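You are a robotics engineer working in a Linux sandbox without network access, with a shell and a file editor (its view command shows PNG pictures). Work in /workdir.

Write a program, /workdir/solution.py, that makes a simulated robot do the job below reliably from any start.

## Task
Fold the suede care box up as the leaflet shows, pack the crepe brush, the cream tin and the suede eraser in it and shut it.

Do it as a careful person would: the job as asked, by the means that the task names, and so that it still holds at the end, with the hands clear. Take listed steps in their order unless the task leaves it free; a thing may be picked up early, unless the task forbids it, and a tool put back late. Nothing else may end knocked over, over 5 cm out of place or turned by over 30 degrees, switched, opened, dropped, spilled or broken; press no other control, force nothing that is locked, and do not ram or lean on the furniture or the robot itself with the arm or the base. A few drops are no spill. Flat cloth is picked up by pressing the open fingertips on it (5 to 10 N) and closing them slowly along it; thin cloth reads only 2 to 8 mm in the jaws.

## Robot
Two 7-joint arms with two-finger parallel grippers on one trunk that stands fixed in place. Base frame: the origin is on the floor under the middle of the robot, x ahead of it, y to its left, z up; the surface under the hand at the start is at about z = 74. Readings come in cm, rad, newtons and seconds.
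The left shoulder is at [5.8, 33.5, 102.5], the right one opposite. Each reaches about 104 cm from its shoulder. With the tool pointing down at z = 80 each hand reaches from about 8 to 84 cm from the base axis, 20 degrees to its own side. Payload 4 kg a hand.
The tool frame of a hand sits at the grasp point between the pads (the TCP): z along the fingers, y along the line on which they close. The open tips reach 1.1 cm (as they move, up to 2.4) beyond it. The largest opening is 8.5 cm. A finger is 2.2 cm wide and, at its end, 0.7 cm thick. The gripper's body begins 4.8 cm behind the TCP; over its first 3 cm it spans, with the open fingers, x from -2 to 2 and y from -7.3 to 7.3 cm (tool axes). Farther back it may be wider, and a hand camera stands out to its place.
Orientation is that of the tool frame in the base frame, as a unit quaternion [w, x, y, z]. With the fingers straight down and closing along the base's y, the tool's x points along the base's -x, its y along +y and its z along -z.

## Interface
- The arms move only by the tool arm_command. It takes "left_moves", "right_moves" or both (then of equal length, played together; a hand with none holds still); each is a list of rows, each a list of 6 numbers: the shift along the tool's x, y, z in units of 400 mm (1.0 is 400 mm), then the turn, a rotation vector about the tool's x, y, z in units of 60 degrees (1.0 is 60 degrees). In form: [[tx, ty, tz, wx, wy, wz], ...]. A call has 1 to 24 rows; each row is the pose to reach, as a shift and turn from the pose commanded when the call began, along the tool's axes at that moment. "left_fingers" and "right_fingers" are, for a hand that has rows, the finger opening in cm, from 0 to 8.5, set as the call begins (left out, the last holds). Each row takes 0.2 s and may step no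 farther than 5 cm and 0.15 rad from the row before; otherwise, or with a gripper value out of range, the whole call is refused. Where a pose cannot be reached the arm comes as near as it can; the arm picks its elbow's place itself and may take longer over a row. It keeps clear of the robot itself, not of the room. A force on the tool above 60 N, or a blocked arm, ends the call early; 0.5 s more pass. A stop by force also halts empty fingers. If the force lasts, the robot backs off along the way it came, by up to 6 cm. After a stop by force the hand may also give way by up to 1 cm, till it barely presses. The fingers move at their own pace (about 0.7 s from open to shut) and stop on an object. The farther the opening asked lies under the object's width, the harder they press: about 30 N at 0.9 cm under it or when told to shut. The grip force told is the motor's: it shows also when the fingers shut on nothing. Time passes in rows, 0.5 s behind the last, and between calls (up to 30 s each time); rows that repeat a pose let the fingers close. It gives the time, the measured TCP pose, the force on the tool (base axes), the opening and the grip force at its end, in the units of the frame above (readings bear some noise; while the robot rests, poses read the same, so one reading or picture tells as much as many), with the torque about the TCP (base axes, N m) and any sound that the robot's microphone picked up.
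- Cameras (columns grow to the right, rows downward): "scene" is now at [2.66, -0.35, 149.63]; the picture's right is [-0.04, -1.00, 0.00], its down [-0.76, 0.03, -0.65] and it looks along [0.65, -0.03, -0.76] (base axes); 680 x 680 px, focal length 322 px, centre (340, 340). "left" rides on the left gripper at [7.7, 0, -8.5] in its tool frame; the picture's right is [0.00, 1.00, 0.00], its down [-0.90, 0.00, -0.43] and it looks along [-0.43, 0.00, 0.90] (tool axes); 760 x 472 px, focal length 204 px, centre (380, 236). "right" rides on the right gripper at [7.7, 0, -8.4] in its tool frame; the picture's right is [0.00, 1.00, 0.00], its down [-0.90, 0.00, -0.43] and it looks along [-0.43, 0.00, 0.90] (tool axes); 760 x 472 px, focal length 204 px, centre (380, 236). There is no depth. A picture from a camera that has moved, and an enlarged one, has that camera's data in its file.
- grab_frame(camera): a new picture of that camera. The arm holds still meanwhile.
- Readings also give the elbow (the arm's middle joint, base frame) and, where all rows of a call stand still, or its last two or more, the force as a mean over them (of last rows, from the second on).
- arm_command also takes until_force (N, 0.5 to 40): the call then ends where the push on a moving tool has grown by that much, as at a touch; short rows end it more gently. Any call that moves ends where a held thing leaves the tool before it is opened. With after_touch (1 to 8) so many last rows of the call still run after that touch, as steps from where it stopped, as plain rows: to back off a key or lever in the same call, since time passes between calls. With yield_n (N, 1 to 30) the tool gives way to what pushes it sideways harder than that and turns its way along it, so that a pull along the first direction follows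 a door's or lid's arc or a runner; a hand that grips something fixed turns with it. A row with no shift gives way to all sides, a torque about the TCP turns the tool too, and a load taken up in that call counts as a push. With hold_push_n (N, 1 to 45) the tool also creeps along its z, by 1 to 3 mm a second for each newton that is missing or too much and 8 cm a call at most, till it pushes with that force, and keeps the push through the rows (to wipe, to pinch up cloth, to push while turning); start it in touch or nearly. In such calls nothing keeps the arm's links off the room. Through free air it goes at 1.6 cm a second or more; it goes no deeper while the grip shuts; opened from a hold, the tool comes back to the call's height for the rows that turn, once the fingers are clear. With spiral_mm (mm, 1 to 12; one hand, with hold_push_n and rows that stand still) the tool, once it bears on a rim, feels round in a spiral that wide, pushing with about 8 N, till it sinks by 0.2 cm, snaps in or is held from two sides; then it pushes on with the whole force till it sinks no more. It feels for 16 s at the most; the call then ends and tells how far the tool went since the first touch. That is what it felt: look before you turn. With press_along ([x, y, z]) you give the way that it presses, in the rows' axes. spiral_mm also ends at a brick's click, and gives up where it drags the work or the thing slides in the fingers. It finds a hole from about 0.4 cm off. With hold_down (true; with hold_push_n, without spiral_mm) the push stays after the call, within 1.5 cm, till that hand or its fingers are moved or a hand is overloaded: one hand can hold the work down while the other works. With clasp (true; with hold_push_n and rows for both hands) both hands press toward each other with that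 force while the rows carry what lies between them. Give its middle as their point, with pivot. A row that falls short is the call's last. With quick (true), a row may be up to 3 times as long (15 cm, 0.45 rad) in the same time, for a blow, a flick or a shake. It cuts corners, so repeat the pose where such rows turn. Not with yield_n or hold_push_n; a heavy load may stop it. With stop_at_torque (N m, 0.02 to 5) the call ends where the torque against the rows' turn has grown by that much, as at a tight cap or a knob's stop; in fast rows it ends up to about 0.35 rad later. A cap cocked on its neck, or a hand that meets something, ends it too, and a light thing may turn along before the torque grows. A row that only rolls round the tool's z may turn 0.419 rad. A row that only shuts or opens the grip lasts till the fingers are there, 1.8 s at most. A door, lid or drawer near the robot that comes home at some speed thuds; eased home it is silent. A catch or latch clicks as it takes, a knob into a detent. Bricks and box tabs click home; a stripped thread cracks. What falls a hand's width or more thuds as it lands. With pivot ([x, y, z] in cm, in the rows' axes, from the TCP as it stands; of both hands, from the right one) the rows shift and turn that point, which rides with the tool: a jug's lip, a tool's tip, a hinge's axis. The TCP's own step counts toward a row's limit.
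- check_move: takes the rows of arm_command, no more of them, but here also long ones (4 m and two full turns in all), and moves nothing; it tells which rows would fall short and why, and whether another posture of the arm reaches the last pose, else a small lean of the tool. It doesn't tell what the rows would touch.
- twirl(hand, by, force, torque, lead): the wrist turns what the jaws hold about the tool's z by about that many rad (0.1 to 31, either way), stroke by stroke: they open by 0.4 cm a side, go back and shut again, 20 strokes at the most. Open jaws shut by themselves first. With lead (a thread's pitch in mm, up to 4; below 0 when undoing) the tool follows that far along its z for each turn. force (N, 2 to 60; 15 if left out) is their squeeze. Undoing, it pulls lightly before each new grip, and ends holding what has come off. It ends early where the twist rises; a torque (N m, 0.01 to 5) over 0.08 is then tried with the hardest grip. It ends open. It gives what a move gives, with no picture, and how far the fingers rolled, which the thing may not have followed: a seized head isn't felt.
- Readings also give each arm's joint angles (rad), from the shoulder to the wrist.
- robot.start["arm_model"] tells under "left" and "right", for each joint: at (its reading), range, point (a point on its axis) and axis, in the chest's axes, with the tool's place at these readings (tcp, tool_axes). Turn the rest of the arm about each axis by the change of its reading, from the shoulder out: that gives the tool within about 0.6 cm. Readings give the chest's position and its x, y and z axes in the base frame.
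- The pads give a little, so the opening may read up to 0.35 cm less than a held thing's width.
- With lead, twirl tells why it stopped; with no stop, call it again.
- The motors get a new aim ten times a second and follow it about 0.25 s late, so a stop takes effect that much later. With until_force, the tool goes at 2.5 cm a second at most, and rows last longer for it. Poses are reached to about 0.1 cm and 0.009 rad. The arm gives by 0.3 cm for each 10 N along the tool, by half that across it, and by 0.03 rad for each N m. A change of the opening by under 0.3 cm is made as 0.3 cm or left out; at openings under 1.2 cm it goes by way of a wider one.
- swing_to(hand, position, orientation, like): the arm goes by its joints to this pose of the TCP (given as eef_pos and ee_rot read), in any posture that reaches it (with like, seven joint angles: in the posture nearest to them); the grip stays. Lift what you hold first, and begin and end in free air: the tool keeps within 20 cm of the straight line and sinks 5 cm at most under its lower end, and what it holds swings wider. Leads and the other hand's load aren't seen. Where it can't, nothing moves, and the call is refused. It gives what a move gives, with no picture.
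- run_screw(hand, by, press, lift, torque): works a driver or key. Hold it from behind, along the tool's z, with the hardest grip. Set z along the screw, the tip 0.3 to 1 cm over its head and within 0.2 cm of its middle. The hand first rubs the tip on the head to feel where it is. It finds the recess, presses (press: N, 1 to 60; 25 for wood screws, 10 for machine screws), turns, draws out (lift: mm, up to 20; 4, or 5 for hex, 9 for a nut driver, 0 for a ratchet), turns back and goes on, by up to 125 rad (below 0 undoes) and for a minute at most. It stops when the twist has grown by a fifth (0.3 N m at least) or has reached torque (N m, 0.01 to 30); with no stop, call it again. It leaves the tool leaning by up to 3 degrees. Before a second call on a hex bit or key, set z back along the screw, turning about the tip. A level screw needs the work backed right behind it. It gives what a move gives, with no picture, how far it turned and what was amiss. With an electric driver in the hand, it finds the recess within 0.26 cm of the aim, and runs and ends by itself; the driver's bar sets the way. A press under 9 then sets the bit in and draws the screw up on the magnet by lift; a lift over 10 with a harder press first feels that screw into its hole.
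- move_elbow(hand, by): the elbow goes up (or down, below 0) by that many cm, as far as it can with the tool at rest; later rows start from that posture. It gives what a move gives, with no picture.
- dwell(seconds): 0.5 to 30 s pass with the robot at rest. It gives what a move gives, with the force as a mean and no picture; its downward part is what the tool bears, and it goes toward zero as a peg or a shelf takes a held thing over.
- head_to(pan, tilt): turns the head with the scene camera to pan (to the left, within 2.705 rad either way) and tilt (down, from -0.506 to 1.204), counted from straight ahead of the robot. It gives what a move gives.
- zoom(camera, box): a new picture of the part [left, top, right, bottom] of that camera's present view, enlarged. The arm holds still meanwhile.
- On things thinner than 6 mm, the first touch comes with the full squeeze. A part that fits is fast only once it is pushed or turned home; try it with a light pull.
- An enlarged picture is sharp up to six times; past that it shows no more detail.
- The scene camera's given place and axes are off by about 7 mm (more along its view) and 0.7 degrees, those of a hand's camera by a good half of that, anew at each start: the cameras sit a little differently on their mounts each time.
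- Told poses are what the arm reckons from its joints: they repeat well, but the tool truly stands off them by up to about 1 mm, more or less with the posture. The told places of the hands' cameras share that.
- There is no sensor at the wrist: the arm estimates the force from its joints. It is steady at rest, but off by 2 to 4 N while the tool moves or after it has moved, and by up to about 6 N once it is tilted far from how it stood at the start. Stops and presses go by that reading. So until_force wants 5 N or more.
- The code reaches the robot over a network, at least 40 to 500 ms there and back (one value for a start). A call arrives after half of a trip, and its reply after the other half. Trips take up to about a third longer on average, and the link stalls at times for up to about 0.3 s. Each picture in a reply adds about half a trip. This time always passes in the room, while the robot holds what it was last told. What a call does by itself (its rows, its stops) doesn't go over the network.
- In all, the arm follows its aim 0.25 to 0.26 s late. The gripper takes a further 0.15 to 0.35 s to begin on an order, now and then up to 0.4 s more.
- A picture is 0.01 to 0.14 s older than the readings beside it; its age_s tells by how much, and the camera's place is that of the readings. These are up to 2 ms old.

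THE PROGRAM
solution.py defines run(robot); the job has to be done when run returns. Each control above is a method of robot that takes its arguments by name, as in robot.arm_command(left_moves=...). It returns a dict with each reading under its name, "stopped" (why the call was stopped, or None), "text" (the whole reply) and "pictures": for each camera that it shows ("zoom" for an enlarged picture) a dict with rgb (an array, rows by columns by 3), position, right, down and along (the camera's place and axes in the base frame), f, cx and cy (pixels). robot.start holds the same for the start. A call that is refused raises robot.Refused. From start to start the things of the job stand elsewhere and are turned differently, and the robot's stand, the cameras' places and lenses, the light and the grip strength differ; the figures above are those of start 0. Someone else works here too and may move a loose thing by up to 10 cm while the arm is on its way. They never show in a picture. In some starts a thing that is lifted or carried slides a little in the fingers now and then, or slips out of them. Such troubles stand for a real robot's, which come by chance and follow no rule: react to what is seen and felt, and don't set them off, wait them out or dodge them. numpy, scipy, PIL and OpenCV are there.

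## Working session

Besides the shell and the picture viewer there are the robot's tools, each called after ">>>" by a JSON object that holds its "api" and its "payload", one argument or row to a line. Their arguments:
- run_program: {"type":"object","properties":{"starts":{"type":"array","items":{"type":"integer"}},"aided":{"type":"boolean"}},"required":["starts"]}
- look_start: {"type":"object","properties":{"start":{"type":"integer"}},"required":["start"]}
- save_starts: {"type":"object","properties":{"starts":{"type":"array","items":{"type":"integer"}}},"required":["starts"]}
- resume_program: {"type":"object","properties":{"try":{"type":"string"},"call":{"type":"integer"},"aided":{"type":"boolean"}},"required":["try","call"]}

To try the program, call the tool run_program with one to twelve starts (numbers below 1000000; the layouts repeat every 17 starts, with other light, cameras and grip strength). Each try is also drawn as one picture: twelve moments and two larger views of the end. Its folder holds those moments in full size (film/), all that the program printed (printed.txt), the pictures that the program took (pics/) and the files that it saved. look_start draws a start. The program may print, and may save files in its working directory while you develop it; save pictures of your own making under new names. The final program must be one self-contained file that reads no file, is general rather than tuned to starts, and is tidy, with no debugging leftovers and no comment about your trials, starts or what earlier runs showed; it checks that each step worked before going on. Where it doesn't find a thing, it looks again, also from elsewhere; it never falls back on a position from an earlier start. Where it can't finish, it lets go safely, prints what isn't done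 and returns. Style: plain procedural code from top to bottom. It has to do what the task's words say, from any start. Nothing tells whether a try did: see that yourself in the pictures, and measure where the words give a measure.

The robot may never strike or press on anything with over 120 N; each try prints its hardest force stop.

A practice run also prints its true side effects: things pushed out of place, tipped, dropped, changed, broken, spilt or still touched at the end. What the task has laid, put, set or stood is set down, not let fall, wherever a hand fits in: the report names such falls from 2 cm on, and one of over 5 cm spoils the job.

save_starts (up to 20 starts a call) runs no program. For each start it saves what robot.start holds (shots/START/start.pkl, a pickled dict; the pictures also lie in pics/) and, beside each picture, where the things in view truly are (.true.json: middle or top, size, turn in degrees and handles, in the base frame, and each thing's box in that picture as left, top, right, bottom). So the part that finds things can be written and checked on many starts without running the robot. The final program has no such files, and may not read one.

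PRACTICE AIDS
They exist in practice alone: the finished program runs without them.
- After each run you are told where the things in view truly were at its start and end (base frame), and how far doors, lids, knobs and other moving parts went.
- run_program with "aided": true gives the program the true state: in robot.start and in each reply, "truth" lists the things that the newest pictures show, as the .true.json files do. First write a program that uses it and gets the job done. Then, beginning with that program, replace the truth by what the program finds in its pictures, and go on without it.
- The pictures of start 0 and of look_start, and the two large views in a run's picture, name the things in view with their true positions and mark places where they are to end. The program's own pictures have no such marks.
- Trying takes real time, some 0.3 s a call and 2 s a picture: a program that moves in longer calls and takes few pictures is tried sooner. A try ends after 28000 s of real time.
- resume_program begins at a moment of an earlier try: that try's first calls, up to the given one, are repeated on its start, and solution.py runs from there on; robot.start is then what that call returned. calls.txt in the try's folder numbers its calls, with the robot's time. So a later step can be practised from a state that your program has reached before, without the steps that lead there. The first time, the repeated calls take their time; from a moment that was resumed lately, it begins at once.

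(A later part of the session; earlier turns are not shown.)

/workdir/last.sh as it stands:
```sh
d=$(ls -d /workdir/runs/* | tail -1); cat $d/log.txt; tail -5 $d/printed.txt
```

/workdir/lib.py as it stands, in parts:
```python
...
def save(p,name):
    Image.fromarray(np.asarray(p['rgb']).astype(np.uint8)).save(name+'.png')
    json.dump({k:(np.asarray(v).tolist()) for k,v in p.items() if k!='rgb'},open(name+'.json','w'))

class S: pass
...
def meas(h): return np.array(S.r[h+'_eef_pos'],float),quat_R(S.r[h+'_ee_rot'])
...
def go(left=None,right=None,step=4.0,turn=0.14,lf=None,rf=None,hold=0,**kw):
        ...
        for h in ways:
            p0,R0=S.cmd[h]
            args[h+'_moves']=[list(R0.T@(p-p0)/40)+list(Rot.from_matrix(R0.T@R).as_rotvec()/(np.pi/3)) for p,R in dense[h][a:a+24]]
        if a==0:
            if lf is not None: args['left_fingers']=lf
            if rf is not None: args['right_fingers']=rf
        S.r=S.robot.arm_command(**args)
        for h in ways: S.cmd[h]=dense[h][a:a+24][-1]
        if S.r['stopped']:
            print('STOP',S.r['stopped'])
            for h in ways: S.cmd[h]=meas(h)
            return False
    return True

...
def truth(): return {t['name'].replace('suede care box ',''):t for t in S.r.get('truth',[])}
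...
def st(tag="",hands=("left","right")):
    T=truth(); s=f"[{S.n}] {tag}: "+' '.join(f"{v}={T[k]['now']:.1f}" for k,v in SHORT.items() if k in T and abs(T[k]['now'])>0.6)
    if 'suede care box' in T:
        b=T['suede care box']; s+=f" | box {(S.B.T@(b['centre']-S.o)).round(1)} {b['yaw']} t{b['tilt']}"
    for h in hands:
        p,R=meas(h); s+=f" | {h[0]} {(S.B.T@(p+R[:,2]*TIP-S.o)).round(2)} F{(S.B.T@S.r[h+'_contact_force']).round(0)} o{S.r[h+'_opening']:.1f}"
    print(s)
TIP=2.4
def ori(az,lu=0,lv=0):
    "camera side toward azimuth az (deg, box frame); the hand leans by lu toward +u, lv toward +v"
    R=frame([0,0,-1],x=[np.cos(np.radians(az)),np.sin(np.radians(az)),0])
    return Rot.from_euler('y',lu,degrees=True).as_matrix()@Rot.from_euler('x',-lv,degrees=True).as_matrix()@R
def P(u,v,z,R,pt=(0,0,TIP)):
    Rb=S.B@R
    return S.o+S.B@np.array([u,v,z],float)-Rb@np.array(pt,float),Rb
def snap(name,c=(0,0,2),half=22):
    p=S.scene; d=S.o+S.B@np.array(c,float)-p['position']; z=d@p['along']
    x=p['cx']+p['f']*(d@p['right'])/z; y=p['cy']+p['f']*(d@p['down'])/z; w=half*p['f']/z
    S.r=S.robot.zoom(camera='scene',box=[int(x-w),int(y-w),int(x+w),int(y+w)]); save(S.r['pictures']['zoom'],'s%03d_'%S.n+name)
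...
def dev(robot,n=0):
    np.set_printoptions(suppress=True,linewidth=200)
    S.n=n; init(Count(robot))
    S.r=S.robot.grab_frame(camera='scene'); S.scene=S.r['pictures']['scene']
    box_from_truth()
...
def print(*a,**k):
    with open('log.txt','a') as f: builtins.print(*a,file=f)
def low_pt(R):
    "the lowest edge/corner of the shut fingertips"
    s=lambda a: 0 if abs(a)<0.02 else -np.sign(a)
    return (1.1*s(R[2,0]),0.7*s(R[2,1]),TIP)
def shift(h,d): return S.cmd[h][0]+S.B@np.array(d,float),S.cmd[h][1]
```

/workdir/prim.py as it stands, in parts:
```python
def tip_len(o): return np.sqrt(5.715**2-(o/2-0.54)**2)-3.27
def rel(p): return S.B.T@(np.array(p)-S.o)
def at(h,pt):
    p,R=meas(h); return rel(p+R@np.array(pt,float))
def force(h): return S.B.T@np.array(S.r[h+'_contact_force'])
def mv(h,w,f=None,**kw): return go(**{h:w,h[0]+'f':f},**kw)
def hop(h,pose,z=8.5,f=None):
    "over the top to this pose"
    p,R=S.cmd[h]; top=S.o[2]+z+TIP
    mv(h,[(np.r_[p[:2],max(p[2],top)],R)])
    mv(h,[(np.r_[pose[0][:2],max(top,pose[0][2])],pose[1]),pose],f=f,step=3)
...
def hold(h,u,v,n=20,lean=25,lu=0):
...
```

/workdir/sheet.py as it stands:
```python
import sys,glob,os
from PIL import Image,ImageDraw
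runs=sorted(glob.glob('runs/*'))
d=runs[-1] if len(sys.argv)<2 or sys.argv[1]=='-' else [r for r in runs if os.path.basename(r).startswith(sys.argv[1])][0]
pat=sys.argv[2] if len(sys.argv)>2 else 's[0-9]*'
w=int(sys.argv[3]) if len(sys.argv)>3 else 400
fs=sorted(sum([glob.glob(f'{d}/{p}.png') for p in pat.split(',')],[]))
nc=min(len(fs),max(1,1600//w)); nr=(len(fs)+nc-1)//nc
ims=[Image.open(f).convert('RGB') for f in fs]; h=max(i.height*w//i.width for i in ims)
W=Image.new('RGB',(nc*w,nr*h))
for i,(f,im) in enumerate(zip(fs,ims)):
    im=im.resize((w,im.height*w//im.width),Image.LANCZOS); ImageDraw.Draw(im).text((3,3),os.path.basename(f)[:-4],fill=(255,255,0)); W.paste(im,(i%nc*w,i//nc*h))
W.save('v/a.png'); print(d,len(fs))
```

View /workdir/v/a.png

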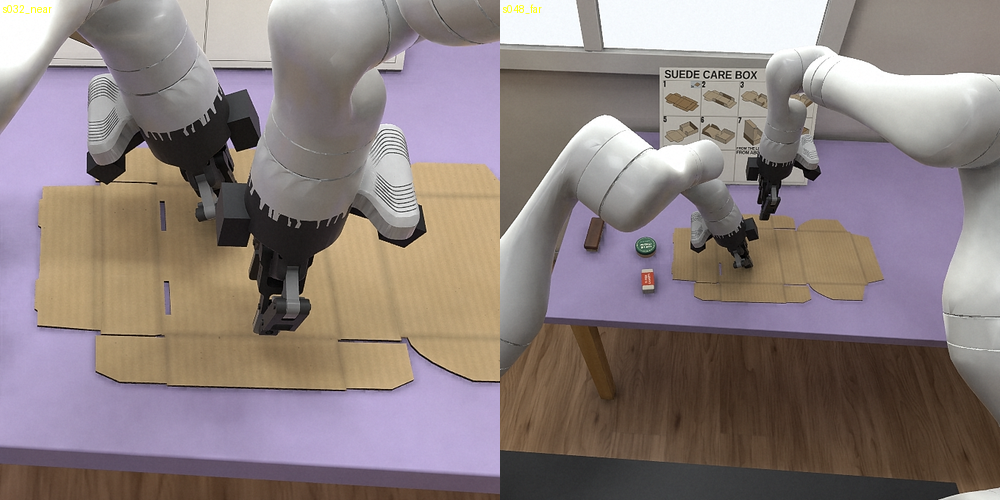

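```bash
cd /workdir && cat lib.py prim.py > solution.py; cat >> solution.py <<'EOF'
def run(robot):
    dev(robot,4)
    hold('left',4,1,22,lean=35)
    h='right'
    for op,lean,d,k,top in ((4,5,0.7,1.0,24),(4,5,0.5,1.0,24),(4,5,0.7,1.3,24),(4,5,1.0,1.0,24),(4,5,0.7,1.0,48)):
        R=ori(-90,-lean); pt=(0,op/2,tip_len(op)); b=rel(truth()['suede care box']['centre'])[0]
        W=lambda a,z,t=0: P(b-8.65-a,-0.5,z,ori(-90,-lean+k*np.degrees(t)),pt); r=5.12
        hop(h,W(r+1.0,1.2),z=3,f=op)
        mv(h,[W(r+0.9,-0.06),W(r-d,-0.06)],step=0.4); print('CASE',op,lean,d,k,'E',at(h,pt).round(2),force(h).round(0),truth()['right side']['now'])
        A=np.arange(4,top+.1,4)
        for c in np.array_split(A,len(A)//2):
            mv(h,[W((r-d)*np.cos(t),-0.03+(r-d)*np.sin(t)+min(t,0.25),t) for t in np.radians(c)],step=0.6,hold=2); e=at(h,pt); t=np.radians(truth()['right side']['now'])
            a=rel(truth()['right side']['pivot'])[0]-e[0]; z=e[2]-0.14; f=S.B.T@S.r['right_mean force']
            print('  ',c[-1],truth()['right side']['now'],'rad %.2f perp %.2f'%(a*np.cos(t)+z*np.sin(t),-a*np.sin(t)+z*np.cos(t)),'N %.1f T %.1f'%(-f[0]*np.cos(t)+f[2]*np.sin(t),-f[0]*np.sin(t)-f[2]*np.cos(t)))
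        S.r=S.robot.zoom(camera='right',box=[380,215,480,285]); save(S.r['pictures']['zoom'],'s%03d'%S.n); snap('a')
        mv(h,shift(h,[-2,0,0.5]),step=1); st('release',[])
EOF
```

```text
(no output)
```

>>> {"api": "resume_program", "payload": {
  "try": "011_start2",
  "call": 4,
  "aided": true
}}

```text
start 2: the program crashed; ended at 94 s after 53 calls; force stops 0; side effects: care box is still touched; picture: runs/014_start2/film.png
truly, at the start (base frame, cm): suede care box middle [63.0, -13.6, 74.1], turned -178.0 degrees; crepe brush middle [66.3, 24.7, 75.3], turned -1.0 degrees; suede care box inside top [63.0, -13.8, 74.3], turned -178.0 degrees; cream tin middle [63.1, 11.5, 75.1], turned 102.0 degrees; suede eraser middle [53.3, 9.9, 74.9], turned 9.0 degrees; suede care box right back ear middle [52.1, -24.1, 74.1], turned to 0.0 degrees (shut 90.0, open 0.0); suede care box right side middle [51.8, -14.0, 74.1], turned to -0.0 degrees (shut 90.0, open 0.0); suede care box right lid wing middle [53.4, -34.2, 74.1], turned to 0.0 degrees (shut 90.0, open 0.0); suede care box back wall middle [63.3, -23.9, 74.1], turned to -0.0 degrees (shut 90.0, open 0.0); suede care box right front ear middle [51.5, -3.7, 74.1], turned to -0.0 degrees (shut 90.0, open 0.0); suede care box lid middle [63.6, -33.6, 74.1], turned to 0.0 degrees (shut 90.0, open 0.0); suede care box front wall middle [62.7, -3.4, 74.1], turned to -0.0 degrees (shut 90.0, open 0.0); suede care box wall top middle [62.6, -0.5, 74.1], turned to -0.0 degrees (shut 90.0, open 0.0); suede care box left back ear middle [74.5, -23.5, 74.1], turned to 0.0 degrees (shut 90.0, open 0.0); suede care box lid flap middle [63.8, -42.8, 74.1], turned to 0.0 degrees (shut 90.0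, open 0.0); suede care box left side middle [74.2, -13.3, 74.1], turned to -0.0 degrees (shut 90.0, open 0.0)
truly, at the end (base frame, cm): suede care box middle [66.1, -13.7, 74.1], turned -179.0 degrees; crepe brush middle [66.3, 24.7, 75.3], turned -1.0 degrees; suede care box inside top [66.1, -13.9, 74.3], turned -179.0 degrees; cream tin middle [63.1, 11.5, 75.1], turned 102.0 degrees; suede eraser middle [53.3, 9.9, 74.9], turned 9.0 degrees; suede care box right side middle [54.9, -14.0, 74.3], turned to 4.2 degrees (shut 90.0, open 0.0); suede care box front wall middle [65.8, -3.5, 74.2], turned to 0.0 degrees (shut 90.0, open 0.0); suede care box right back ear middle [55.1, -24.2, 74.3], turned to 0.0 degrees (shut 90.0, open 0.0); suede care box left side middle [77.3, -13.4, 74.2], turned to 0.0 degrees (shut 90.0, open 0.0); suede care box right front ear middle [54.6, -3.8, 74.3], turned to 0.0 degrees (shut 90.0, open 0.0); suede care box wall top middle [65.7, -0.6, 74.2], turned to 0.0 degrees (shut 90.0, open 0.0); suede care box back wall middle [66.3, -23.9, 74.1], turned to 0.0 degrees (shut 90.0, open 0.0); suede care box left front ear middle [77.0, -3.2, 74.2], turned to 0.0 degrees (shut 90.0, open 0.0); suede care box inner wall middle [65.7, 2.2, 74.2], turned to -0.0 degrees (shut 90.0, open 0.0); suede care box left back ear middle [77.5, -23.6, 74.2], turned to 0.0 degrees (shut 90.0, open 0.0); suede care box right lid wing middle [56.4, -34.2, 74.2], turned to 0.0 degrees (shut 90.0, open 0.0)
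truly, parts that move: suede care box right back ear turns from 90 (shut) to 0 (open) degrees: 0 at the start, 0 to 0 on the way, 0 at the end; suede care box right side turns from 90 (shut) to 0 (open) degrees: -0 at the start, -0 to 14.6 on the way, 4.2 at the end; suede care box right lid wing turns from 90 (shut) to 0 (open) degrees: 0 at the start, 0 to 0 on the way, 0 at the end; suede care box back wall turns from 90 (shut) to 0 (open) degrees: -0 at the start, -0 to -0 on the way, 0 at the end; suede care box right front ear turns from 90 (shut) to 0 (open) degrees: -0 at the start, -0 to -0 on the way, 0 at the end; suede care box lid turns from 90 (shut) to 0 (open) degrees: 0 at the start, 0 to 0 on the way, -0 at the end; suede care box front wall turns from 90 (shut) to 0 (open) degrees: -0 at the start, -0 to -0 on the way, 0 at the end; suede care box wall top turns from 90 (shut) to 0 (open) degrees: -0 at the start, -0 to -0 on the way, 0 at the end
Traceback (most recent call last):
  File "solution.py", line 182, in run
    a=rel(truth()['right side']['pivot'])[0]-e[0]; z=e[2]-0.14; f=S.B.T@S.r['right_mean force']
                                                                        ~~~^^^^^^^^^^^^^^^^^^^^
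KeyError: 'right_mean force'
```

```bash
cd /workdir && sh last.sh
```

```text
[12] hold:  | box [ 0.1 -0.1  0.1] -178.0 t0 | l [4.12 0.16 0.87] F[ 1. -1. 18.] o0.0
CASE 4 5 0.7 1.0 E [-13.55  -0.55  -0.  ] [-8. -2.  7.] -0.0
   8.0 6.9 rad 4.95 perp -0.12 N 9.5 T -0.3
   16.0 14.6 rad 4.94 perp -0.08 N 9.2 T 0.2
   <18> stopped in row 4 (right hand): the held thing left the tool; the commanded pose is now the measured one
STOP stopped in row 4 (right hand): the held thing left the tool; the commanded pose is now the measured one
   24.0 1.6 rad 4.12 perp 1.75 N -0.0 T -0.1
[21] release: Sn=1.6 | box [ 0.1 -0.1  0.1] -178.0 t0
CASE 4 5 0.5 1.0 E [-13.27  -0.49   0.03] [-2. -1. -0.] 1.7
   8.0 3.3 rad 5.00 perp 0.36 N -0.3 T -0.1
   16.0 3.3 rad 4.94 perp 1.11 N -0.5 T -0.6
   24.0 3.3 rad 4.74 perp 1.66 N -0.6 T 0.0
[30] release: Sn=3.3 | box [ 0.6 -0.1  0.1] -178.0 t0
CASE 4 5 0.7 1.3 E [-12.53  -0.46   0.04] [-0. -1.  1.] 3.6
   8.0 4.3 rad 5.08 perp 0.27 N 0.8 T -0.2
   16.0 3.7 rad 5.03 perp 1.08 N 0.7 T -0.2
   24.0 2.7 rad 4.79 perp 1.91 N -0.7 T -2.4
[39] release: Sn=1.5 | box [ 1.3 -0.2  0.1] -179.0 t0
CASE 4 5 1.0 1.0 E [-11.55  -0.45   0.01] [-1. -1.  1.] 1.7
   8.0 4.2 rad 5.09 perp 0.19 N 1.1 T -0.7
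   16.0 4.2 rad 5.03 perp 0.90 N -0.9 T -0.6
   24.0 4.2 rad 4.87 perp 1.43 N -1.2 T -0.4
[48] release: Sn=4.2 | box [ 2.3 -0.4  0.1] -179.0 t0
CASE 4 5 0.7 1.0 E [-10.85  -0.47   0.03] [-2. -2.  2.] 2.6
   8.0 4.3 rad 5.08 perp 0.30 N -1.2 T -0.2
   16.0 4.3 rad 4.99 perp 0.99 N 0.1 T -0.2
   24.0 4.2 rad 4.81 perp 1.61 N -1.6 T -0.9
   32.0 4.2 rad 4.59 perp 2.13 N -0.0 T 0.7
   40.0 4.2 rad 4.17 perp 2.69 N 1.2 T -0.7
   <57> right hand out of reach, approached as far as the arm can: row 2 (row 2: joint 6 at its end (1 is at the shoulder); short by 0.3 cm and 0.07 rad)
  File "solution.py", line 182, in run
    a=rel(truth()['right side']['pivot'])[0]-e[0]; z=e[2]-0.14; f=S.B.T@S.r['right_mean force']
                                                                        ~~~^^^^^^^^^^^^^^^^^^^^
KeyError: 'right_mean force'
```

```bash
cd /workdir && python3 - <<'EOF'
s=open('lib.py').read()
s=s.replace("""        if S.r['stopped']:
            print('STOP',S.r['stopped'])
            for h in ways: S.cmd[h]=meas(h)
            return False""","""        if S.r['stopped'] or 'out of reach' in S.r['text']:
            for h in (('left','right') if 'now the measured' in S.r['text'] else ways): S.cmd[h]=meas(h)
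            return False""")
open('lib.py','w').write(s)
EOF
cat lib.py prim.py > solution.py; cat >> solution.py <<'EOF'
def run(robot):
    dev(robot,4)
    hold('left',4,1,22,lean=35)
    h='right'
    for op,lean,d,k,top in ((4,9,0.6,1.0,32),):
        R=ori(-90,-lean); pt=(0,op/2,tip_len(op)); b=rel(truth()['suede care box']['centre'])[0]
        W=lambda a,z,t=0: P(b-8.65-a,-0.5,z,ori(-90,-lean+k*np.degrees(t)),pt); r=5.12
        hop(h,W(r+1.0,1.2),z=3,f=op)
        mv(h,[W(r+0.9,-0.06),W(r-d,-0.06)],step=0.4); print('CASE',op,lean,d,k,'E',at(h,pt).round(2),force(h).round(0),truth()['right side']['now'])
        A=np.arange(4,top+.1,4)
        for c in [[0]]+np.array_split(A,len(A)):
            mv(h,[W((r-d)*np.cos(t),-0.03+(r-d)*np.sin(t)+min(t,0.25),t) for t in np.radians(c)],step=0.6,hold=2); e=at(h,pt); t=np.radians(truth()['right side']['now'])
            a=rel(truth()['right side']['pivot'])[0]-e[0]; z=e[2]-0.14; f=force(h)
            print('  ',c[-1],truth()['right side']['now'],'rad %.2f perp %.2f'%(a*np.cos(t)+z*np.sin(t),-a*np.sin(t)+z*np.cos(t)),'N %.1f T %.1f'%(-f[0]*np.cos(t)+f[2]*np.sin(t),-f[0]*np.sin(t)-f[2]*np.cos(t)),S.r['right_opening'])
            if c[-1]%8==0: S.r=S.robot.zoom(camera='right',box=[385,232,435,262]); save(S.r['pictures']['zoom'],'s%03d'%S.n)
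        mv(h,shift(h,[-2,0,0.5]),step=1); st('release',[])
EOF
```

```text
(no output)
```

>>> {"api": "resume_program", "payload": {
  "try": "011_start2",
  "call": 4,
  "aided": true
}}

```text
start 2: the program ran to its end; ended at 55 s after 24 calls; force stops 0; side effects: care box is still touched; picture: runs/015_start2/film.png
truly, at the start (base frame, cm): suede care box middle [63.0, -13.6, 74.1], turned -178.0 degrees; crepe brush middle [66.3, 24.7, 75.3], turned -1.0 degrees; suede care box inside top [63.0, -13.8, 74.3], turned -178.0 degrees; cream tin middle [63.1, 11.5, 75.1], turned 102.0 degrees; suede eraser middle [53.3, 9.9, 74.9], turned 9.0 degrees; suede care box right back ear middle [52.1, -24.1, 74.1], turned to 0.0 degrees (shut 90.0, open 0.0); suede care box right side middle [51.8, -14.0, 74.1], turned to -0.0 degrees (shut 90.0, open 0.0); suede care box right lid wing middle [53.4, -34.2, 74.1], turned to 0.0 degrees (shut 90.0, open 0.0); suede care box back wall middle [63.3, -23.9, 74.1], turned to -0.0 degrees (shut 90.0, open 0.0); suede care box right front ear middle [51.5, -3.7, 74.1], turned to -0.0 degrees (shut 90.0, open 0.0); suede care box lid middle [63.6, -33.6, 74.1], turned to 0.0 degrees (shut 90.0, open 0.0); suede care box front wall middle [62.7, -3.4, 74.1], turned to -0.0 degrees (shut 90.0, open 0.0); suede care box wall top middle [62.6, -0.5, 74.1], turned to -0.0 degrees (shut 90.0, open 0.0); suede care box left back ear middle [74.5, -23.5, 74.1], turned to 0.0 degrees (shut 90.0, open 0.0); suede care box lid flap middle [63.8, -42.8, 74.1], turned to 0.0 degrees (shut 90.0, open 0.0); suede care box left side middle [74.2, -13.3, 74.1], turned to -0.0 degrees (shut 90.0, open 0.0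)
truly, at the end (base frame, cm): suede care box middle [63.1, -13.7, 74.1], turned -178.0 degrees; crepe brush middle [66.3, 24.7, 75.3], turned -1.0 degrees; suede care box inside top [63.1, -13.9, 74.3], turned -178.0 degrees; cream tin middle [63.1, 11.5, 75.1], turned 102.0 degrees; suede eraser middle [53.3, 9.9, 74.9], turned 9.0 degrees; suede care box right side middle [51.9, -14.1, 74.2], turned to 0.2 degrees (shut 90.0, open 0.0); suede care box left side middle [74.3, -13.3, 74.2], turned to 0.0 degrees (shut 90.0, open 0.0); suede care box front wall middle [62.8, -3.5, 74.2], turned to 0.0 degrees (shut 90.0, open 0.0); suede care box right back ear middle [52.3, -24.2, 74.2], turned to 0.0 degrees (shut 90.0, open 0.0); suede care box left front ear middle [74.0, -3.1, 74.2], turned to 0.0 degrees (shut 90.0, open 0.0); suede care box right front ear middle [51.6, -3.8, 74.2], turned to 0.0 degrees (shut 90.0, open 0.0); suede care box wall top middle [62.7, -0.6, 74.2], turned to -0.0 degrees (shut 90.0, open 0.0); suede care box back wall middle [63.5, -23.9, 74.1], turned to 0.0 degrees (shut 90.0, open 0.0); suede care box left back ear middle [74.6, -23.5, 74.2], turned to 0.0 degrees (shut 90.0, open 0.0); suede care box inner wall middle [62.6, 2.3, 74.2], turned to -0.0 degrees (shut 90.0, open 0.0); suede care box right lid wing middle [53.6, -34.3, 74.2], turned to 0.0 degrees (shut 90.0, open 0.0)
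truly, parts that move: suede care box right back ear turns from 90 (shut) to 0 (open) degrees: 0 at the start, 0 to 0 on the way, 0 at the end; suede care box right side turns from 90 (shut) to 0 (open) degrees: -0 at the start, -0 to 5 on the way, 0.2 at the end; suede care box right lid wing turns from 90 (shut) to 0 (open) degrees: 0 at the start, 0 to 0 on the way, 0 at the end; suede care box back wall turns from 90 (shut) to 0 (open) degrees: -0 at the start, -0 to -0 on the way, 0 at the end; suede care box right front ear turns from 90 (shut) to 0 (open) degrees: -0 at the start, -0 to -0 on the way, 0 at the end; suede care box lid turns from 90 (shut) to 0 (open) degrees: 0 at the start, 0 to 0 on the way, -0 at the end; suede care box front wall turns from 90 (shut) to 0 (open) degrees: -0 at the start, -0 to -0 on the way, 0 at the end; suede care box wall top turns from 90 (shut) to 0 (open) degrees: -0 at the start, -0 to -0 on the way, -0 at the end
```

```bash
cd /workdir && sh last.sh; python3 sheet.py - 's[0-9]*' 320
```

```text
[10] hold:  | box [-0.  -0.1  0.1] -178.0 t0 | l [4.11 0.18 0.87] F[-1.  1. 17.] o0.0
CASE 4 9 0.6 1.0 E [-13.61  -0.54   0.04] [-6. -0.  6.] -0.0
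   0 -0.0 rad 5.00 perp -0.10 N 6.0 T -6.7 4.1
   4.0 1.6 rad 5.01 perp -0.09 N 5.3 T -0.3 4.1
   8.0 5.0 rad 5.02 perp -0.06 N 6.3 T 1.2 4.1
   12.0 0.2 rad 4.58 perp 0.92 N -0.2 T -0.9 4.03
   16.0 0.2 rad 4.51 perp 1.30 N -1.1 T -0.4 4.03
   20.0 0.2 rad 4.41 perp 1.58 N 1.1 T 0.5 4.03
   24.0 0.2 rad 4.32 perp 1.90 N -0.3 T 0.2 4.03
   28.0 0.2 rad 4.19 perp 2.17 N 0.7 T 0.3 4.03
   32.0 0.2 rad 4.03 perp 2.44 N 0.2 T 0.0 4.03
[28] release:  | box [ 0.1 -0.1  0.1] -178.0 t0
runs/015_start2 5
```

View /workdir/v/a.png

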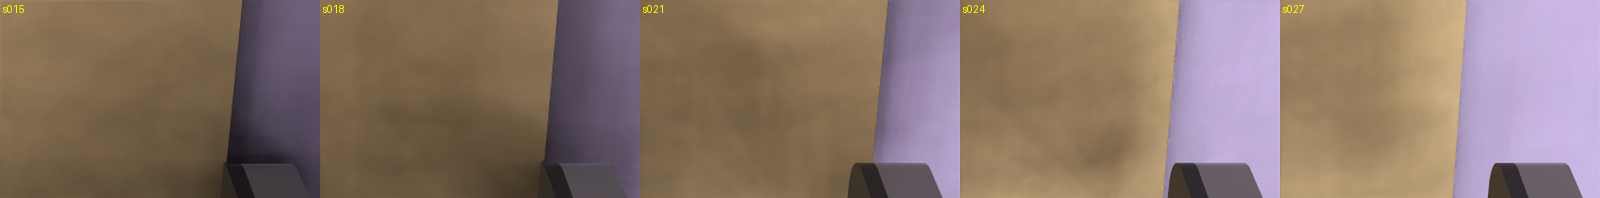

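```bash
cd /workdir && cat lib.py prim.py > solution.py; cat >> solution.py <<'EOF'
def rz(a): return Rot.from_euler('z',a,degrees=True).as_matrix()
def run(robot):
    dev(robot,4)
    hold('left',4,1,24,lean=25)
    h='right'; r=5.12; d=0.8
    A=(-1.1,-0.6,TIP); Bp=(1.1,-0.6,TIP)
    def W(a,z,yaw,spin,out=0,pt=A,v=0.5): return P(-8.65-a,v,z,rz(-yaw)@ori(-90,-out,-spin),pt)
    def rep(t): print(t,truth()['right side']['now'],at(h,A).round(2),at(h,Bp).round(2),force(h).round(0),rel(truth()['suede care box']['centre']).round(1))
    hop(h,W(r+1,1.2,12,0),z=3,f=0)
    mv(h,[W(r+0.9,-0.06,12,0),W(r-d,-0.06,12,0)],step=0.4); rep('in')
    mv(h,W(r-d,0.3,12,0),step=0.4); rep('up')
    mv(h,W(r-d,0.9,12,16),step=0.4); rep('spin')
    mv(h,W(r-d,0.9,-8,16,8),step=0.4); rep('yaw')
    snap('a',(-13,0,1),7)
    for a in (15,20,30,40,50,60):
        t=np.radians(a)
        mv(h,W((r-d)*np.cos(t),0.2+(r-d)*np.sin(t),-8,16,8),step=0.5); rep(a)
    snap('b',(-13,0,1),7)
    for a,w in ((70,0),(35,0),(90,0),(55,0),(90,20),(55,10),(105,0),(65,0),(116,0),(75,10)):
        t=np.radians(a); q=3.6
        mv(h,W(q*np.cos(t)+0.14*np.sin(t),0.14+q*np.sin(t)-0.14*np.cos(t),0,16,8,Bp,-1.5),step=0.8); rep(a)
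        if w: S.r=S.robot.dwell(seconds=w); rep('dwell')
    snap('c',(-9,0,1),12)
EOF
```

```text
(no output)
```

>>> {"api": "resume_program", "payload": {
  "try": "011_start2",
  "call": 4,
  "aided": true
}}

```text
start 2: the program ran to its end; ended at 107 s after 35 calls; force stops 0; side effects: care box is still touched; picture: runs/016_start2/film.png
truly, at the start (base frame, cm): suede care box middle [63.0, -13.6, 74.1], turned -178.0 degrees; crepe brush middle [66.3, 24.7, 75.3], turned -1.0 degrees; suede care box inside top [63.0, -13.8, 74.3], turned -178.0 degrees; cream tin middle [63.1, 11.5, 75.1], turned 102.0 degrees; suede eraser middle [53.3, 9.9, 74.9], turned 9.0 degrees; suede care box right back ear middle [52.1, -24.1, 74.1], turned to 0.0 degrees (shut 90.0, open 0.0); suede care box right side middle [51.8, -14.0, 74.1], turned to -0.0 degrees (shut 90.0, open 0.0); suede care box right lid wing middle [53.4, -34.2, 74.1], turned to 0.0 degrees (shut 90.0, open 0.0); suede care box back wall middle [63.3, -23.9, 74.1], turned to -0.0 degrees (shut 90.0, open 0.0); suede care box right front ear middle [51.5, -3.7, 74.1], turned to -0.0 degrees (shut 90.0, open 0.0); suede care box lid middle [63.6, -33.6, 74.1], turned to 0.0 degrees (shut 90.0, open 0.0); suede care box front wall middle [62.7, -3.4, 74.1], turned to -0.0 degrees (shut 90.0, open 0.0); suede care box wall top middle [62.6, -0.5, 74.1], turned to -0.0 degrees (shut 90.0, open 0.0); suede care box left back ear middle [74.5, -23.5, 74.1], turned to 0.0 degrees (shut 90.0, open 0.0); suede care box lid flap middle [63.8, -42.8, 74.1], turned to 0.0 degrees (shut 90.0, open 0.0); suede care box left side middle [74.2, -13.3, 74.1], turned to -0.0 degrees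 (shut 90.0, open 0.0)
truly, at the end (base frame, cm): suede care box middle [63.1, -13.7, 74.1], turned -178.0 degrees; crepe brush middle [66.3, 24.7, 75.3], turned -1.0 degrees; suede care box inside top [63.1, -13.8, 74.3], turned -178.0 degrees; cream tin middle [63.1, 11.5, 75.1], turned 102.0 degrees; suede eraser middle [53.3, 9.9, 74.9], turned 9.0 degrees; suede care box right side middle [51.9, -14.0, 74.1], turned to 0.0 degrees (shut 90.0, open 0.0); suede care box left side middle [74.3, -13.3, 74.2], turned to 0.0 degrees (shut 90.0, open 0.0); suede care box front wall middle [62.8, -3.4, 74.2], turned to 0.0 degrees (shut 90.0, open 0.0); suede care box right back ear middle [52.2, -24.2, 74.2], turned to 0.0 degrees (shut 90.0, open 0.0); suede care box left front ear middle [74.0, -3.1, 74.2], turned to 0.0 degrees (shut 90.0, open 0.0); suede care box back wall middle [63.4, -23.9, 74.1], turned to 0.0 degrees (shut 90.0, open 0.0); suede care box right front ear middle [51.6, -3.8, 74.2], turned to 0.0 degrees (shut 90.0, open 0.0); suede care box wall top middle [62.7, -0.6, 74.2], turned to -0.0 degrees (shut 90.0, open 0.0); suede care box left back ear middle [74.6, -23.5, 74.2], turned to 0.0 degrees (shut 90.0, open 0.0); suede care box inner wall middle [62.6, 2.3, 74.2], turned to -0.0 degrees (shut 90.0, open 0.0); suede care box right lid wing middle [53.6, -34.2, 74.2], turned to 0.0 degrees (shut 90.0, open 0.0)
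truly, parts that move: suede care box right back ear turns from 90 (shut) to 0 (open) degrees: 0 at the start, 0 to 0 on the way, 0 at the end; suede care box right side turns from 90 (shut) to 0 (open) degrees: -0 at the start, -0 to 0.4 on the way, 0 at the end; suede care box right lid wing turns from 90 (shut) to 0 (open) degrees: 0 at the start, 0 to 0 on the way, 0 at the end; suede care box back wall turns from 90 (shut) to 0 (open) degrees: -0 at the start, -0 to -0 on the way, 0 at the end; suede care box right front ear turns from 90 (shut) to 0 (open) degrees: -0 at the start, -0 to -0 on the way, 0 at the end; suede care box lid turns from 90 (shut) to 0 (open) degrees: 0 at the start, 0 to 0 on the way, -0 at the end; suede care box front wall turns from 90 (shut) to 0 (open) degrees: -0 at the start, -0 to -0 on the way, 0 at the end; suede care box wall top turns from 90 (shut) to 0 (open) degrees: -0 at the start, -0 to -0 on the way, -0 at the end
```

```bash
cd /workdir && sh last.sh; python3 sheet.py - 's[0-9]*' 400
```

```text
[11] hold:  | box [-0.  -0.1  0.1] -178.0 t0 | l [4.1  0.08 0.7 ] F[-1.  0. 21.] o0.0
in -0.0 [-13.58   0.48  -0.  ] [-14.03  -1.67   0.01] [-10.  -1.   5.] [-0.  -0.1  0.1]
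up 0.4 [-13.58   0.48   0.03] [-14.04  -1.67   0.05] [-8. -2. -1.] [-0.  -0.1  0.1]
spin -0.0 [-12.91   0.47   0.9 ] [-13.36  -1.6    0.3 ] [ 1. -1.  0.] [ 0.1 -0.1  0.1]
yaw -0.0 [-12.95   0.48   1.  ] [-12.58  -1.61   0.41] [ 2. -0.  4.] [ 0.1 -0.1  0.1]
15 -0.0 [-12.83   0.44   1.3 ] [-12.46  -1.64   0.71] [ 0. -3. -0.] [ 0.1 -0.1  0.1]
20 -0.0 [-12.72   0.5    1.66] [-12.35  -1.59   1.07] [ 1. -1.  0.] [ 0.1 -0.1  0.1]
30 -0.0 [-12.38   0.43   2.35] [-12.01  -1.66   1.76] [ 1. -2. -0.] [ 0.1 -0.1  0.1]
40 -0.0 [-11.97   0.47   2.98] [-11.6   -1.62   2.39] [ 0. -1. -0.] [ 0.1 -0.1  0.1]
50 -0.0 [-11.43   0.42   3.52] [-11.06  -1.66   2.93] [ 0. -3.  0.] [ 0.1 -0.1  0.1]
60 -0.0 [-10.82   0.46   3.87] [-10.45  -1.62   3.28] [-1. -2.  0.] [ 0.1 -0.1  0.1]
70 0.0 [-10.04   0.46   4.13] [-9.98 -1.65  3.53] [ 2. -2.  1.] [ 0.1 -0.1  0.1]
35 0.0 [-11.79   0.59   2.67] [-11.71  -1.53   2.07] [-1. -3. -1.] [ 0.1 -0.1  0.1]
90 0.0 [-8.84  0.54  4.35] [-8.76 -1.58  3.75] [ 1. -2.  1.] [ 0.1 -0.1  0.1]
55 0.0 [-10.9    0.5    3.58] [-10.82  -1.61   2.98] [ 4. -0.  1.] [ 0.1 -0.1  0.1]
90 0.0 [-8.9   0.52  4.33] [-8.82 -1.59  3.73] [ 2. -2.  1.] [ 0.1 -0.1  0.1]
dwell 0.0 [-8.89  0.55  4.36] [-8.81 -1.56  3.76] [ 2. -2.  0.] [ 0.1 -0.1  0.1]
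55 0.0 [-10.89   0.6    3.64] [-10.81  -1.52   3.04] [ 3. -2. -0.] [ 0.1 -0.1  0.1]
dwell 0.0 [-10.93   0.55   3.65] [-10.85  -1.56   3.05] [ 2. -1.  0.] [ 0.1 -0.1  0.1]
105 0.0 [-7.88  0.56  4.21] [-7.8  -1.55  3.61] [ 1. -0.  1.] [ 0.1 -0.1  0.1]
65 0.0 [-10.4    0.51   3.94] [-10.32  -1.6    3.34] [ 0. -1.  1.] [ 0.1 -0.1  0.1]
116 0.0 [-7.26  0.5   3.97] [-7.18 -1.61  3.37] [ 1. -0.  1.] [ 0.1 -0.1  0.1]
75 0.0 [-9.78  0.58  4.19] [-9.71 -1.53  3.59] [ 2. -2.  2.] [ 0.1 -0.1  0.1]
dwell 0.0 [-9.79  0.59  4.14] [-9.71 -1.53  3.54] [ 1. -0.  1.] [ 0.1 -0.1  0.1]
runs/016_start2 3
```

```bash
cd /workdir && cat >> prim.py <<'EOF'
def rz(a): return Rot.from_euler('z',a,degrees=True).as_matrix()
EOF
cat lib.py prim.py > solution.py; cat >> solution.py <<'EOF'
def run(robot):
    dev(robot,4)
    h='right'
    # tip shape: touch the table with the tool leaning
    for op,lu,lv in ((0,0,0),(0,-15,0),(0,-30,0),(0,0,-15),(0,0,-30),(0,-20,-20)):
        R=ori(-90,lu,lv); hop(h,P(-17,-20,1.5,R,low_pt(R)),z=2,f=op)
        mv(h,P(-17,-20,-0.5,R,low_pt(R)),step=0.4); z1=at(h,(0,0,TIP))[2]; f1=force(h)[2]
        mv(h,P(-17,-20,-1.0,R,low_pt(R)),step=0.4); print(op,lu,lv,'%.3f %.0f  %.3f %.0f'%(z1,f1,at(h,(0,0,TIP))[2],force(h)[2]),meas(h)[1][2].round(3))
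    hop(h,P(-16,0,3,ori(0)),z=3)
    hold('left',4,0.3,32,lean=25)
    r=5.12; d=1.3; pt=(1.1,0,TIP)
    W=lambda a,z,t=0: P(-8.65-a,0,z,ori(0),pt)
    hop(h,W(r+1.0,1.2),z=3,f=0)
    mv(h,[W(r+0.9,-0.06),W(r,-0.06),W(r-d,0.05)],step=0.4)
    for c in [0,4,8,12,16,20,24,28,32,40,50]:
        t=np.radians(c); mv(h,W((r-d)*np.cos(t),0.05+(r-d)*np.sin(t)+min(3*t,0.4),t),step=0.6,hold=2); e=at(h,pt); t=np.radians(truth()['right side']['now'])
        a=rel(truth()['right side']['pivot'])[0]-e[0]; z=e[2]-0.14; f=force(h)
        print('  ',c,truth()['right side']['now'],'rad %.2f perp %.2f'%(a*np.cos(t)+z*np.sin(t),-a*np.sin(t)+z*np.cos(t)),'N %.1f T %.1f'%(-f[0]*np.cos(t)+f[2]*np.sin(t),-f[0]*np.sin(t)-f[2]*np.cos(t)))
        if c>12 and t<0.03: break
    mv(h,shift(h,[-4,0,0.5]),step=1); st('release',[])
EOF
```

```text
(no output)
```

>>> {"api": "resume_program", "payload": {
  "try": "011_start2",
  "call": 4,
  "aided": true
}}

```text
start 2: the program ran to its end; ended at 92 s after 49 calls; force stops 0; side effects: care box is still touched; picture: runs/017_start2/film.png
truly, at the start (base frame, cm): suede care box middle [63.0, -13.6, 74.1], turned -178.0 degrees; crepe brush middle [66.3, 24.7, 75.3], turned -1.0 degrees; suede care box inside top [63.0, -13.8, 74.3], turned -178.0 degrees; cream tin middle [63.1, 11.5, 75.1], turned 102.0 degrees; suede eraser middle [53.3, 9.9, 74.9], turned 9.0 degrees; suede care box right back ear middle [52.1, -24.1, 74.1], turned to 0.0 degrees (shut 90.0, open 0.0); suede care box right side middle [51.8, -14.0, 74.1], turned to -0.0 degrees (shut 90.0, open 0.0); suede care box right lid wing middle [53.4, -34.2, 74.1], turned to 0.0 degrees (shut 90.0, open 0.0); suede care box back wall middle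 [63.3, -23.9, 74.1], turned to -0.0 degrees (shut 90.0, open 0.0); suede care box right front ear middle [51.5, -3.7, 74.1], turned to -0.0 degrees (shut 90.0, open 0.0); suede care box lid middle [63.6, -33.6, 74.1], turned to 0.0 degrees (shut 90.0, open 0.0); suede care box front wall middle [62.7, -3.4, 74.1], turned to -0.0 degrees (shut 90.0, open 0.0); suede care box wall top middle [62.6, -0.5, 74.1], turned to -0.0 degrees (shut 90.0, open 0.0); suede care box left back ear middle [74.5, -23.5, 74.1], turned to 0.0 degrees (shut 90.0, open 0.0); suede care box lid flap middle [63.8, -42.8, 74.1], turned to 0.0 degrees (shut 90.0, open 0.0); suede care box left side middle [74.2, -13.3, 74.1], turned to -0.0 degrees (shut 90.0, open 0.0)
truly, at the end (base frame, cm): suede care box middle [63.4, -13.7, 74.1], turned -178.0 degrees; crepe brush middle [66.3, 24.7, 75.3], turned -1.0 degrees; suede care box inside top [63.4, -13.8, 74.3], turned -178.0 degrees; cream tin middle [63.1, 11.5, 75.1], turned 102.0 degrees; suede eraser middle [53.3, 9.9, 74.9], turned 9.0 degrees; suede care box right side middle [52.3, -14.0, 75.0], turned to 18.3 degrees (shut 90.0, open 0.0); suede care box left side middle [74.6, -13.3, 74.2], turned to 0.0 degrees (shut 90.0, open 0.0); suede care box front wall middle [63.1, -3.4, 74.2], turned to 0.0 degrees (shut 90.0, open 0.0); suede care box back wall middle [63.7, -23.9, 74.2], turned to 0.0 degrees (shut 90.0, open 0.0); suede care box left front ear middle [74.3, -3.1, 74.2], turned to 0.0 degrees (shut 90.0, open 0.0); suede care box right back ear middle [52.6, -24.2, 75.0], turned to 0.0 degrees (shut 90.0, open 0.0); suede care box right front ear middle [52.0, -3.7, 75.0], turned to 0.0 degrees (shut 90.0, open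 0.0); suede care box left back ear middle [74.9, -23.5, 74.2], turned to 0.0 degrees (shut 90.0, open 0.0); suede care box wall top middle [63.0, -0.6, 74.2], turned to -0.0 degrees (shut 90.0, open 0.0); suede care box inner wall middle [62.9, 2.3, 74.2], turned to -0.0 degrees (shut 90.0, open 0.0); suede care box lid middle [64.0, -33.6, 74.2], turned to -0.0 degrees (shut 90.0, open 0.0)
truly, parts that move: suede care box right back ear turns from 90 (shut) to 0 (open) degrees: 0 at the start, 0 to 0 on the way, 0 at the end; suede care box right side turns from 90 (shut) to 0 (open) degrees: -0 at the start, -0 to 44.9 on the way, 18.3 at the end; suede care box right lid wing turns from 90 (shut) to 0 (open) degrees: 0 at the start, 0 to 0 on the way, 0 at the end; suede care box back wall turns from 90 (shut) to 0 (open) degrees: -0 at the start, -0 to -0 on the way, 0 at the end; suede care box right front ear turns from 90 (shut) to 0 (open) degrees: -0 at the start, -0 to -0 on the way, 0 at the end; suede care box lid turns from 90 (shut) to 0 (open) degrees: 0 at the start, 0 to 0 on the way, -0 at the end; suede care box front wall turns from 90 (shut) to 0 (open) degrees: -0 at the start, -0 to -0 on the way, 0 at the end; suede care box wall top turns from 90 (shut) to 0 (open) degrees: -0 at the start, -0 to -0 on the way, -0 at the end
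```

```bash
cd /workdir && sh last.sh
```

```text
0 0 0 -0.020 10  -0.020 20 [ 0.001 -0.001 -1.   ]
0 -15 0 0.084 11  0.085 23 [ 0.003 -0.263 -0.965]
0 -30 0 0.206 10  0.194 21 [-0.    -0.509 -0.861]
0 0 -15 0.279 12  0.268 23 [-0.252  0.003 -0.968]
0 0 -30 0.567 12  0.565 24 [-0.495 -0.001 -0.869]
0 -20 -20 0.489 11  0.479 22 [-0.313 -0.347 -0.884]
[38] hold:  | box [-0.  -0.1  0.1] -178.0 t0 | l [ 4.08 -0.63  0.7 ] F[ 1.  0. 30.] o0.0
   0 -0.0 rad 5.14 perp -0.15 N 16.0 T -5.5
   4 2.4 rad 5.11 perp -0.15 N 14.8 T -0.1
   8 7.7 rad 5.08 perp -0.16 N 13.8 T 1.7
   12 10.1 rad 5.07 perp -0.15 N 14.6 T 1.6
   16 12.9 rad 5.07 perp -0.15 N 13.8 T 3.1
   20 16.5 rad 5.02 perp -0.15 N 13.7 T 3.2
   24 20.0 rad 5.02 perp -0.13 N 13.2 T 3.7
   28 23.0 rad 5.04 perp -0.14 N 12.0 T 5.3
   32 27.1 rad 5.03 perp -0.13 N 12.9 T 3.8
   40 34.8 rad 5.01 perp -0.10 N 15.9 T 5.1
   50 44.9 rad 5.00 perp -0.11 N 17.0 T 2.6
[53] release: Sn=18.3 | box [ 0.4 -0.1  0.1] -178.0 t0
```

```bash
cd /workdir && head -2 runs/017*/calls.txt; tail -2 runs/017*/calls.txt; cat lib.py prim.py > solution.py; cat >> solution.py <<'EOF'
def run(robot):
    dev(robot,53)
    h='right'; pt=(1.1,0,TIP); R=ori(0,-8,-15); pt=(1.1,0.3,TIP)
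    def E(a,q=3.7):
        t=np.radians(a); return P(-8.65-(q*np.cos(t)+0.14*np.sin(t)),-4.5,0.14+q*np.sin(t)-0.14*np.cos(t),R,pt)
    mv(h,[E(20,7),E(6,6)],step=1); mv(h,[E(8,5),E(15,4.7),E(30,4.4),E(50,4.0)],step=0.5); st('50',[h])
    for a,w in ((60,0),(25,0),(90,0),(45,0),(90,20),(45,20),(105,0),(55,0),(120,0),(70,0),(135,0),(80,10),(150,0),(90,0),(60,0)):
        mv(h,E(a,3.7 if a>30 else 5),step=0.8); print(a,truth()['right side']['now'],force(h).round(0))
        if w: S.r=S.robot.dwell(seconds=w); print(' dwell',truth()['right side']['now'],force(h).round(0))
        if a==135: snap('c',(-5,0,1),20)
EOF
```

```text
1 0.1 s grab_frame
2 16.3 s swing_to
52 90.2 s arm_command
53 91.8 s arm_command
```

>>> {"api": "resume_program", "payload": {
  "try": "017_start2",
  "call": 53,
  "aided": true
}}

```text
start 2: the program ran to its end; ended at 171 s after 22 calls; force stops 0; side effects: care box is still touched; picture: runs/018_start2/film.png
truly, at the start (base frame, cm): suede care box middle [63.0, -13.6, 74.1], turned -178.0 degrees; crepe brush middle [66.3, 24.7, 75.3], turned -1.0 degrees; suede care box inside top [63.0, -13.8, 74.3], turned -178.0 degrees; cream tin middle [63.1, 11.5, 75.1], turned 102.0 degrees; suede eraser middle [53.3, 9.9, 74.9], turned 9.0 degrees; suede care box right back ear middle [52.1, -24.1, 74.1], turned to 0.0 degrees (shut 90.0, open 0.0); suede care box right side middle [51.8, -14.0, 74.1], turned to -0.0 degrees (shut 90.0, open 0.0); suede care box right lid wing middle [53.4, -34.2, 74.1], turned to 0.0 degrees (shut 90.0, open 0.0); suede care box back wall middle [63.3, -23.9, 74.1], turned to -0.0 degrees (shut 90.0, open 0.0); suede care box right front ear middle [51.5, -3.7, 74.1],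 turned to -0.0 degrees (shut 90.0, open 0.0); suede care box lid middle [63.6, -33.6, 74.1], turned to 0.0 degrees (shut 90.0, open 0.0); suede care box front wall middle [62.7, -3.4, 74.1], turned to -0.0 degrees (shut 90.0, open 0.0); suede care box wall top middle [62.6, -0.5, 74.1], turned to -0.0 degrees (shut 90.0, open 0.0); suede care box left back ear middle [74.5, -23.5, 74.1], turned to 0.0 degrees (shut 90.0, open 0.0); suede care box lid flap middle [63.8, -42.8, 74.1], turned to 0.0 degrees (shut 90.0, open 0.0); suede care box left side middle [74.2, -13.3, 74.1], turned to -0.0 degrees (shut 90.0, open 0.0)
truly, at the end (base frame, cm): suede care box middle [63.4, -13.7, 74.1], turned -178.0 degrees; crepe brush middle [66.3, 24.7, 75.3], turned -1.0 degrees; suede care box inside top [63.4, -13.9, 74.3], turned -178.0 degrees; cream tin middle [63.1, 11.5, 75.1], turned 102.0 degrees; suede eraser middle [53.3, 9.9, 74.9], turned 9.0 degrees; suede care box right side middle [54.0, -14.0, 76.6], turned to 74.0 degrees (shut 90.0, open 0.0); suede care box right back ear middle [54.3, -24.2, 76.6], turned to -0.5 degrees (shut 90.0, open 0.0); suede care box left side middle [74.6, -13.4, 74.2], turned to 0.0 degrees (shut 90.0, open 0.0); suede care box front wall middle [63.0, -3.5, 74.2], turned to 0.0 degrees (shut 90.0, open 0.0); suede care box back wall middle [63.7, -23.9, 74.1], turned to 0.0 degrees (shut 90.0, open 0.0); suede care box left front ear middle [74.2, -3.1, 74.2], turned to 0.0 degrees (shut 90.0, open 0.0); suede care box left back ear middle [74.9, -23.5, 74.2], turned to 0.0 degrees (shut 90.0, open 0.0); suede care box wall top middle [63.0, -0.6, 74.2], turned to -0.0 degrees (shut 90.0, open 0.0); suede care box right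 front ear middle [53.7, -3.7, 76.6], turned to -0.5 degrees (shut 90.0, open 0.0); suede care box inner wall middle [62.9, 2.2, 74.2], turned to -0.0 degrees (shut 90.0, open 0.0); suede care box right lid wing middle [53.8, -34.2, 74.2], turned to 0.0 degrees (shut 90.0, open 0.0)
truly, parts that move: suede care box right back ear turns from 90 (shut) to 0 (open) degrees: 0 at the start, -9.8 to 0 on the way, -0.5 at the end; suede care box right side turns from 90 (shut) to 0 (open) degrees: -0 at the start, -0 to 140.4 on the way, 74 at the end; suede care box right lid wing turns from 90 (shut) to 0 (open) degrees: 0 at the start, 0 to 0 on the way, 0 at the end; suede care box back wall turns from 90 (shut) to 0 (open) degrees: -0 at the start, -0 to -0 on the way, 0 at the end; suede care box right front ear turns from 90 (shut) to 0 (open) degrees: -0 at the start, -9.8 to -0 on the way, -0.5 at the end; suede care box lid turns from 90 (shut) to 0 (open) degrees: 0 at the start, 0 to 0 on the way, -0 at the end; suede care box front wall turns from 90 (shut) to 0 (open) degrees: -0 at the start, -0 to -0 on the way, 0 at the end; suede care box wall top turns from 90 (shut) to 0 (open) degrees: -0 at the start, -0 to -0 on the way, -0 at the end
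```

```bash
cd /workdir && sh last.sh; python3 sheet.py - 's[0-9]*' 500
```

```text
[56] 50: Sn=53.5 | box [0.  0.  0.1] -178.0 t0 | r [-12.75  -4.11   3.01] F[-5. -2.  2.] o0.0
60 63.6 [-2. -3.  1.]
25 29.4 [-1. -0.  1.]
90 85.3 [-3.  0. -0.]
45 56.9 [ 1. -1.  1.]
90 87.4 [-4. -3. -1.]
 dwell 88.2 [-3. -3.  2.]
45 56.8 [ 2. -2.  1.]
 dwell 56.8 [ 1. -2.  1.]
105 103.4 [-4. -0. -0.]
55 63.5 [ 1. -3.  0.]
120 118.8 [-5. -3. -0.]
70 74.8 [ 0. -2.  1.]
135 134.2 [-3. -3.  3.]
80 82.0 [ 1. -2. -0.]
 dwell 81.7 [ 1. -3. -0.]
150 140.4 [-14.  -3.   8.]
90 91.1 [-1. -3.  2.]
60 74.0 [1. 0. 0.]
runs/018_start2 1
```

```bash
cd /workdir && cat lib.py prim.py > solution.py; cat >> solution.py <<'EOF'
def run(robot):
    dev(robot,53)
    h='right'; pt=(1.1,0,TIP); R=ori(0,-8,-15); pt=(1.1,0.3,TIP)
    def E(a,q=3.7):
        t=np.radians(a); return P(-8.65-(q*np.cos(t)+0.14*np.sin(t)),-4.5,0.14+q*np.sin(t)-0.14*np.cos(t),R,pt)
    mv(h,[E(20,7),E(6,6)],step=1); mv(h,[E(8,5),E(15,4.7),E(30,4.4),E(50,4.0)],step=0.5); st('50',[h])
    a0=50
    for a,w in ((90,0),(30,0),(90,30),(30,30),(120,0),(45,0),(120,0),(45,0),(120,0),(45,0),(142,0),(55,0),(142,30),(142,30),(55,30),(142,0),(55,0),(142,0),(55,0)):
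        mv(h,[E(b,np.interp(b,[50,90],[4.8,3.7])) for b in np.linspace(a0,a,6)],step=1.5); print(a,truth()['right side']['now'],force(h).round(0)); a0=a
        if w: S.r=S.robot.dwell(seconds=w); print(' dwell',truth()['right side']['now'],(S.B.T@S.r['right_mean force']).round(1))
EOF
```

```text
(no output)
```

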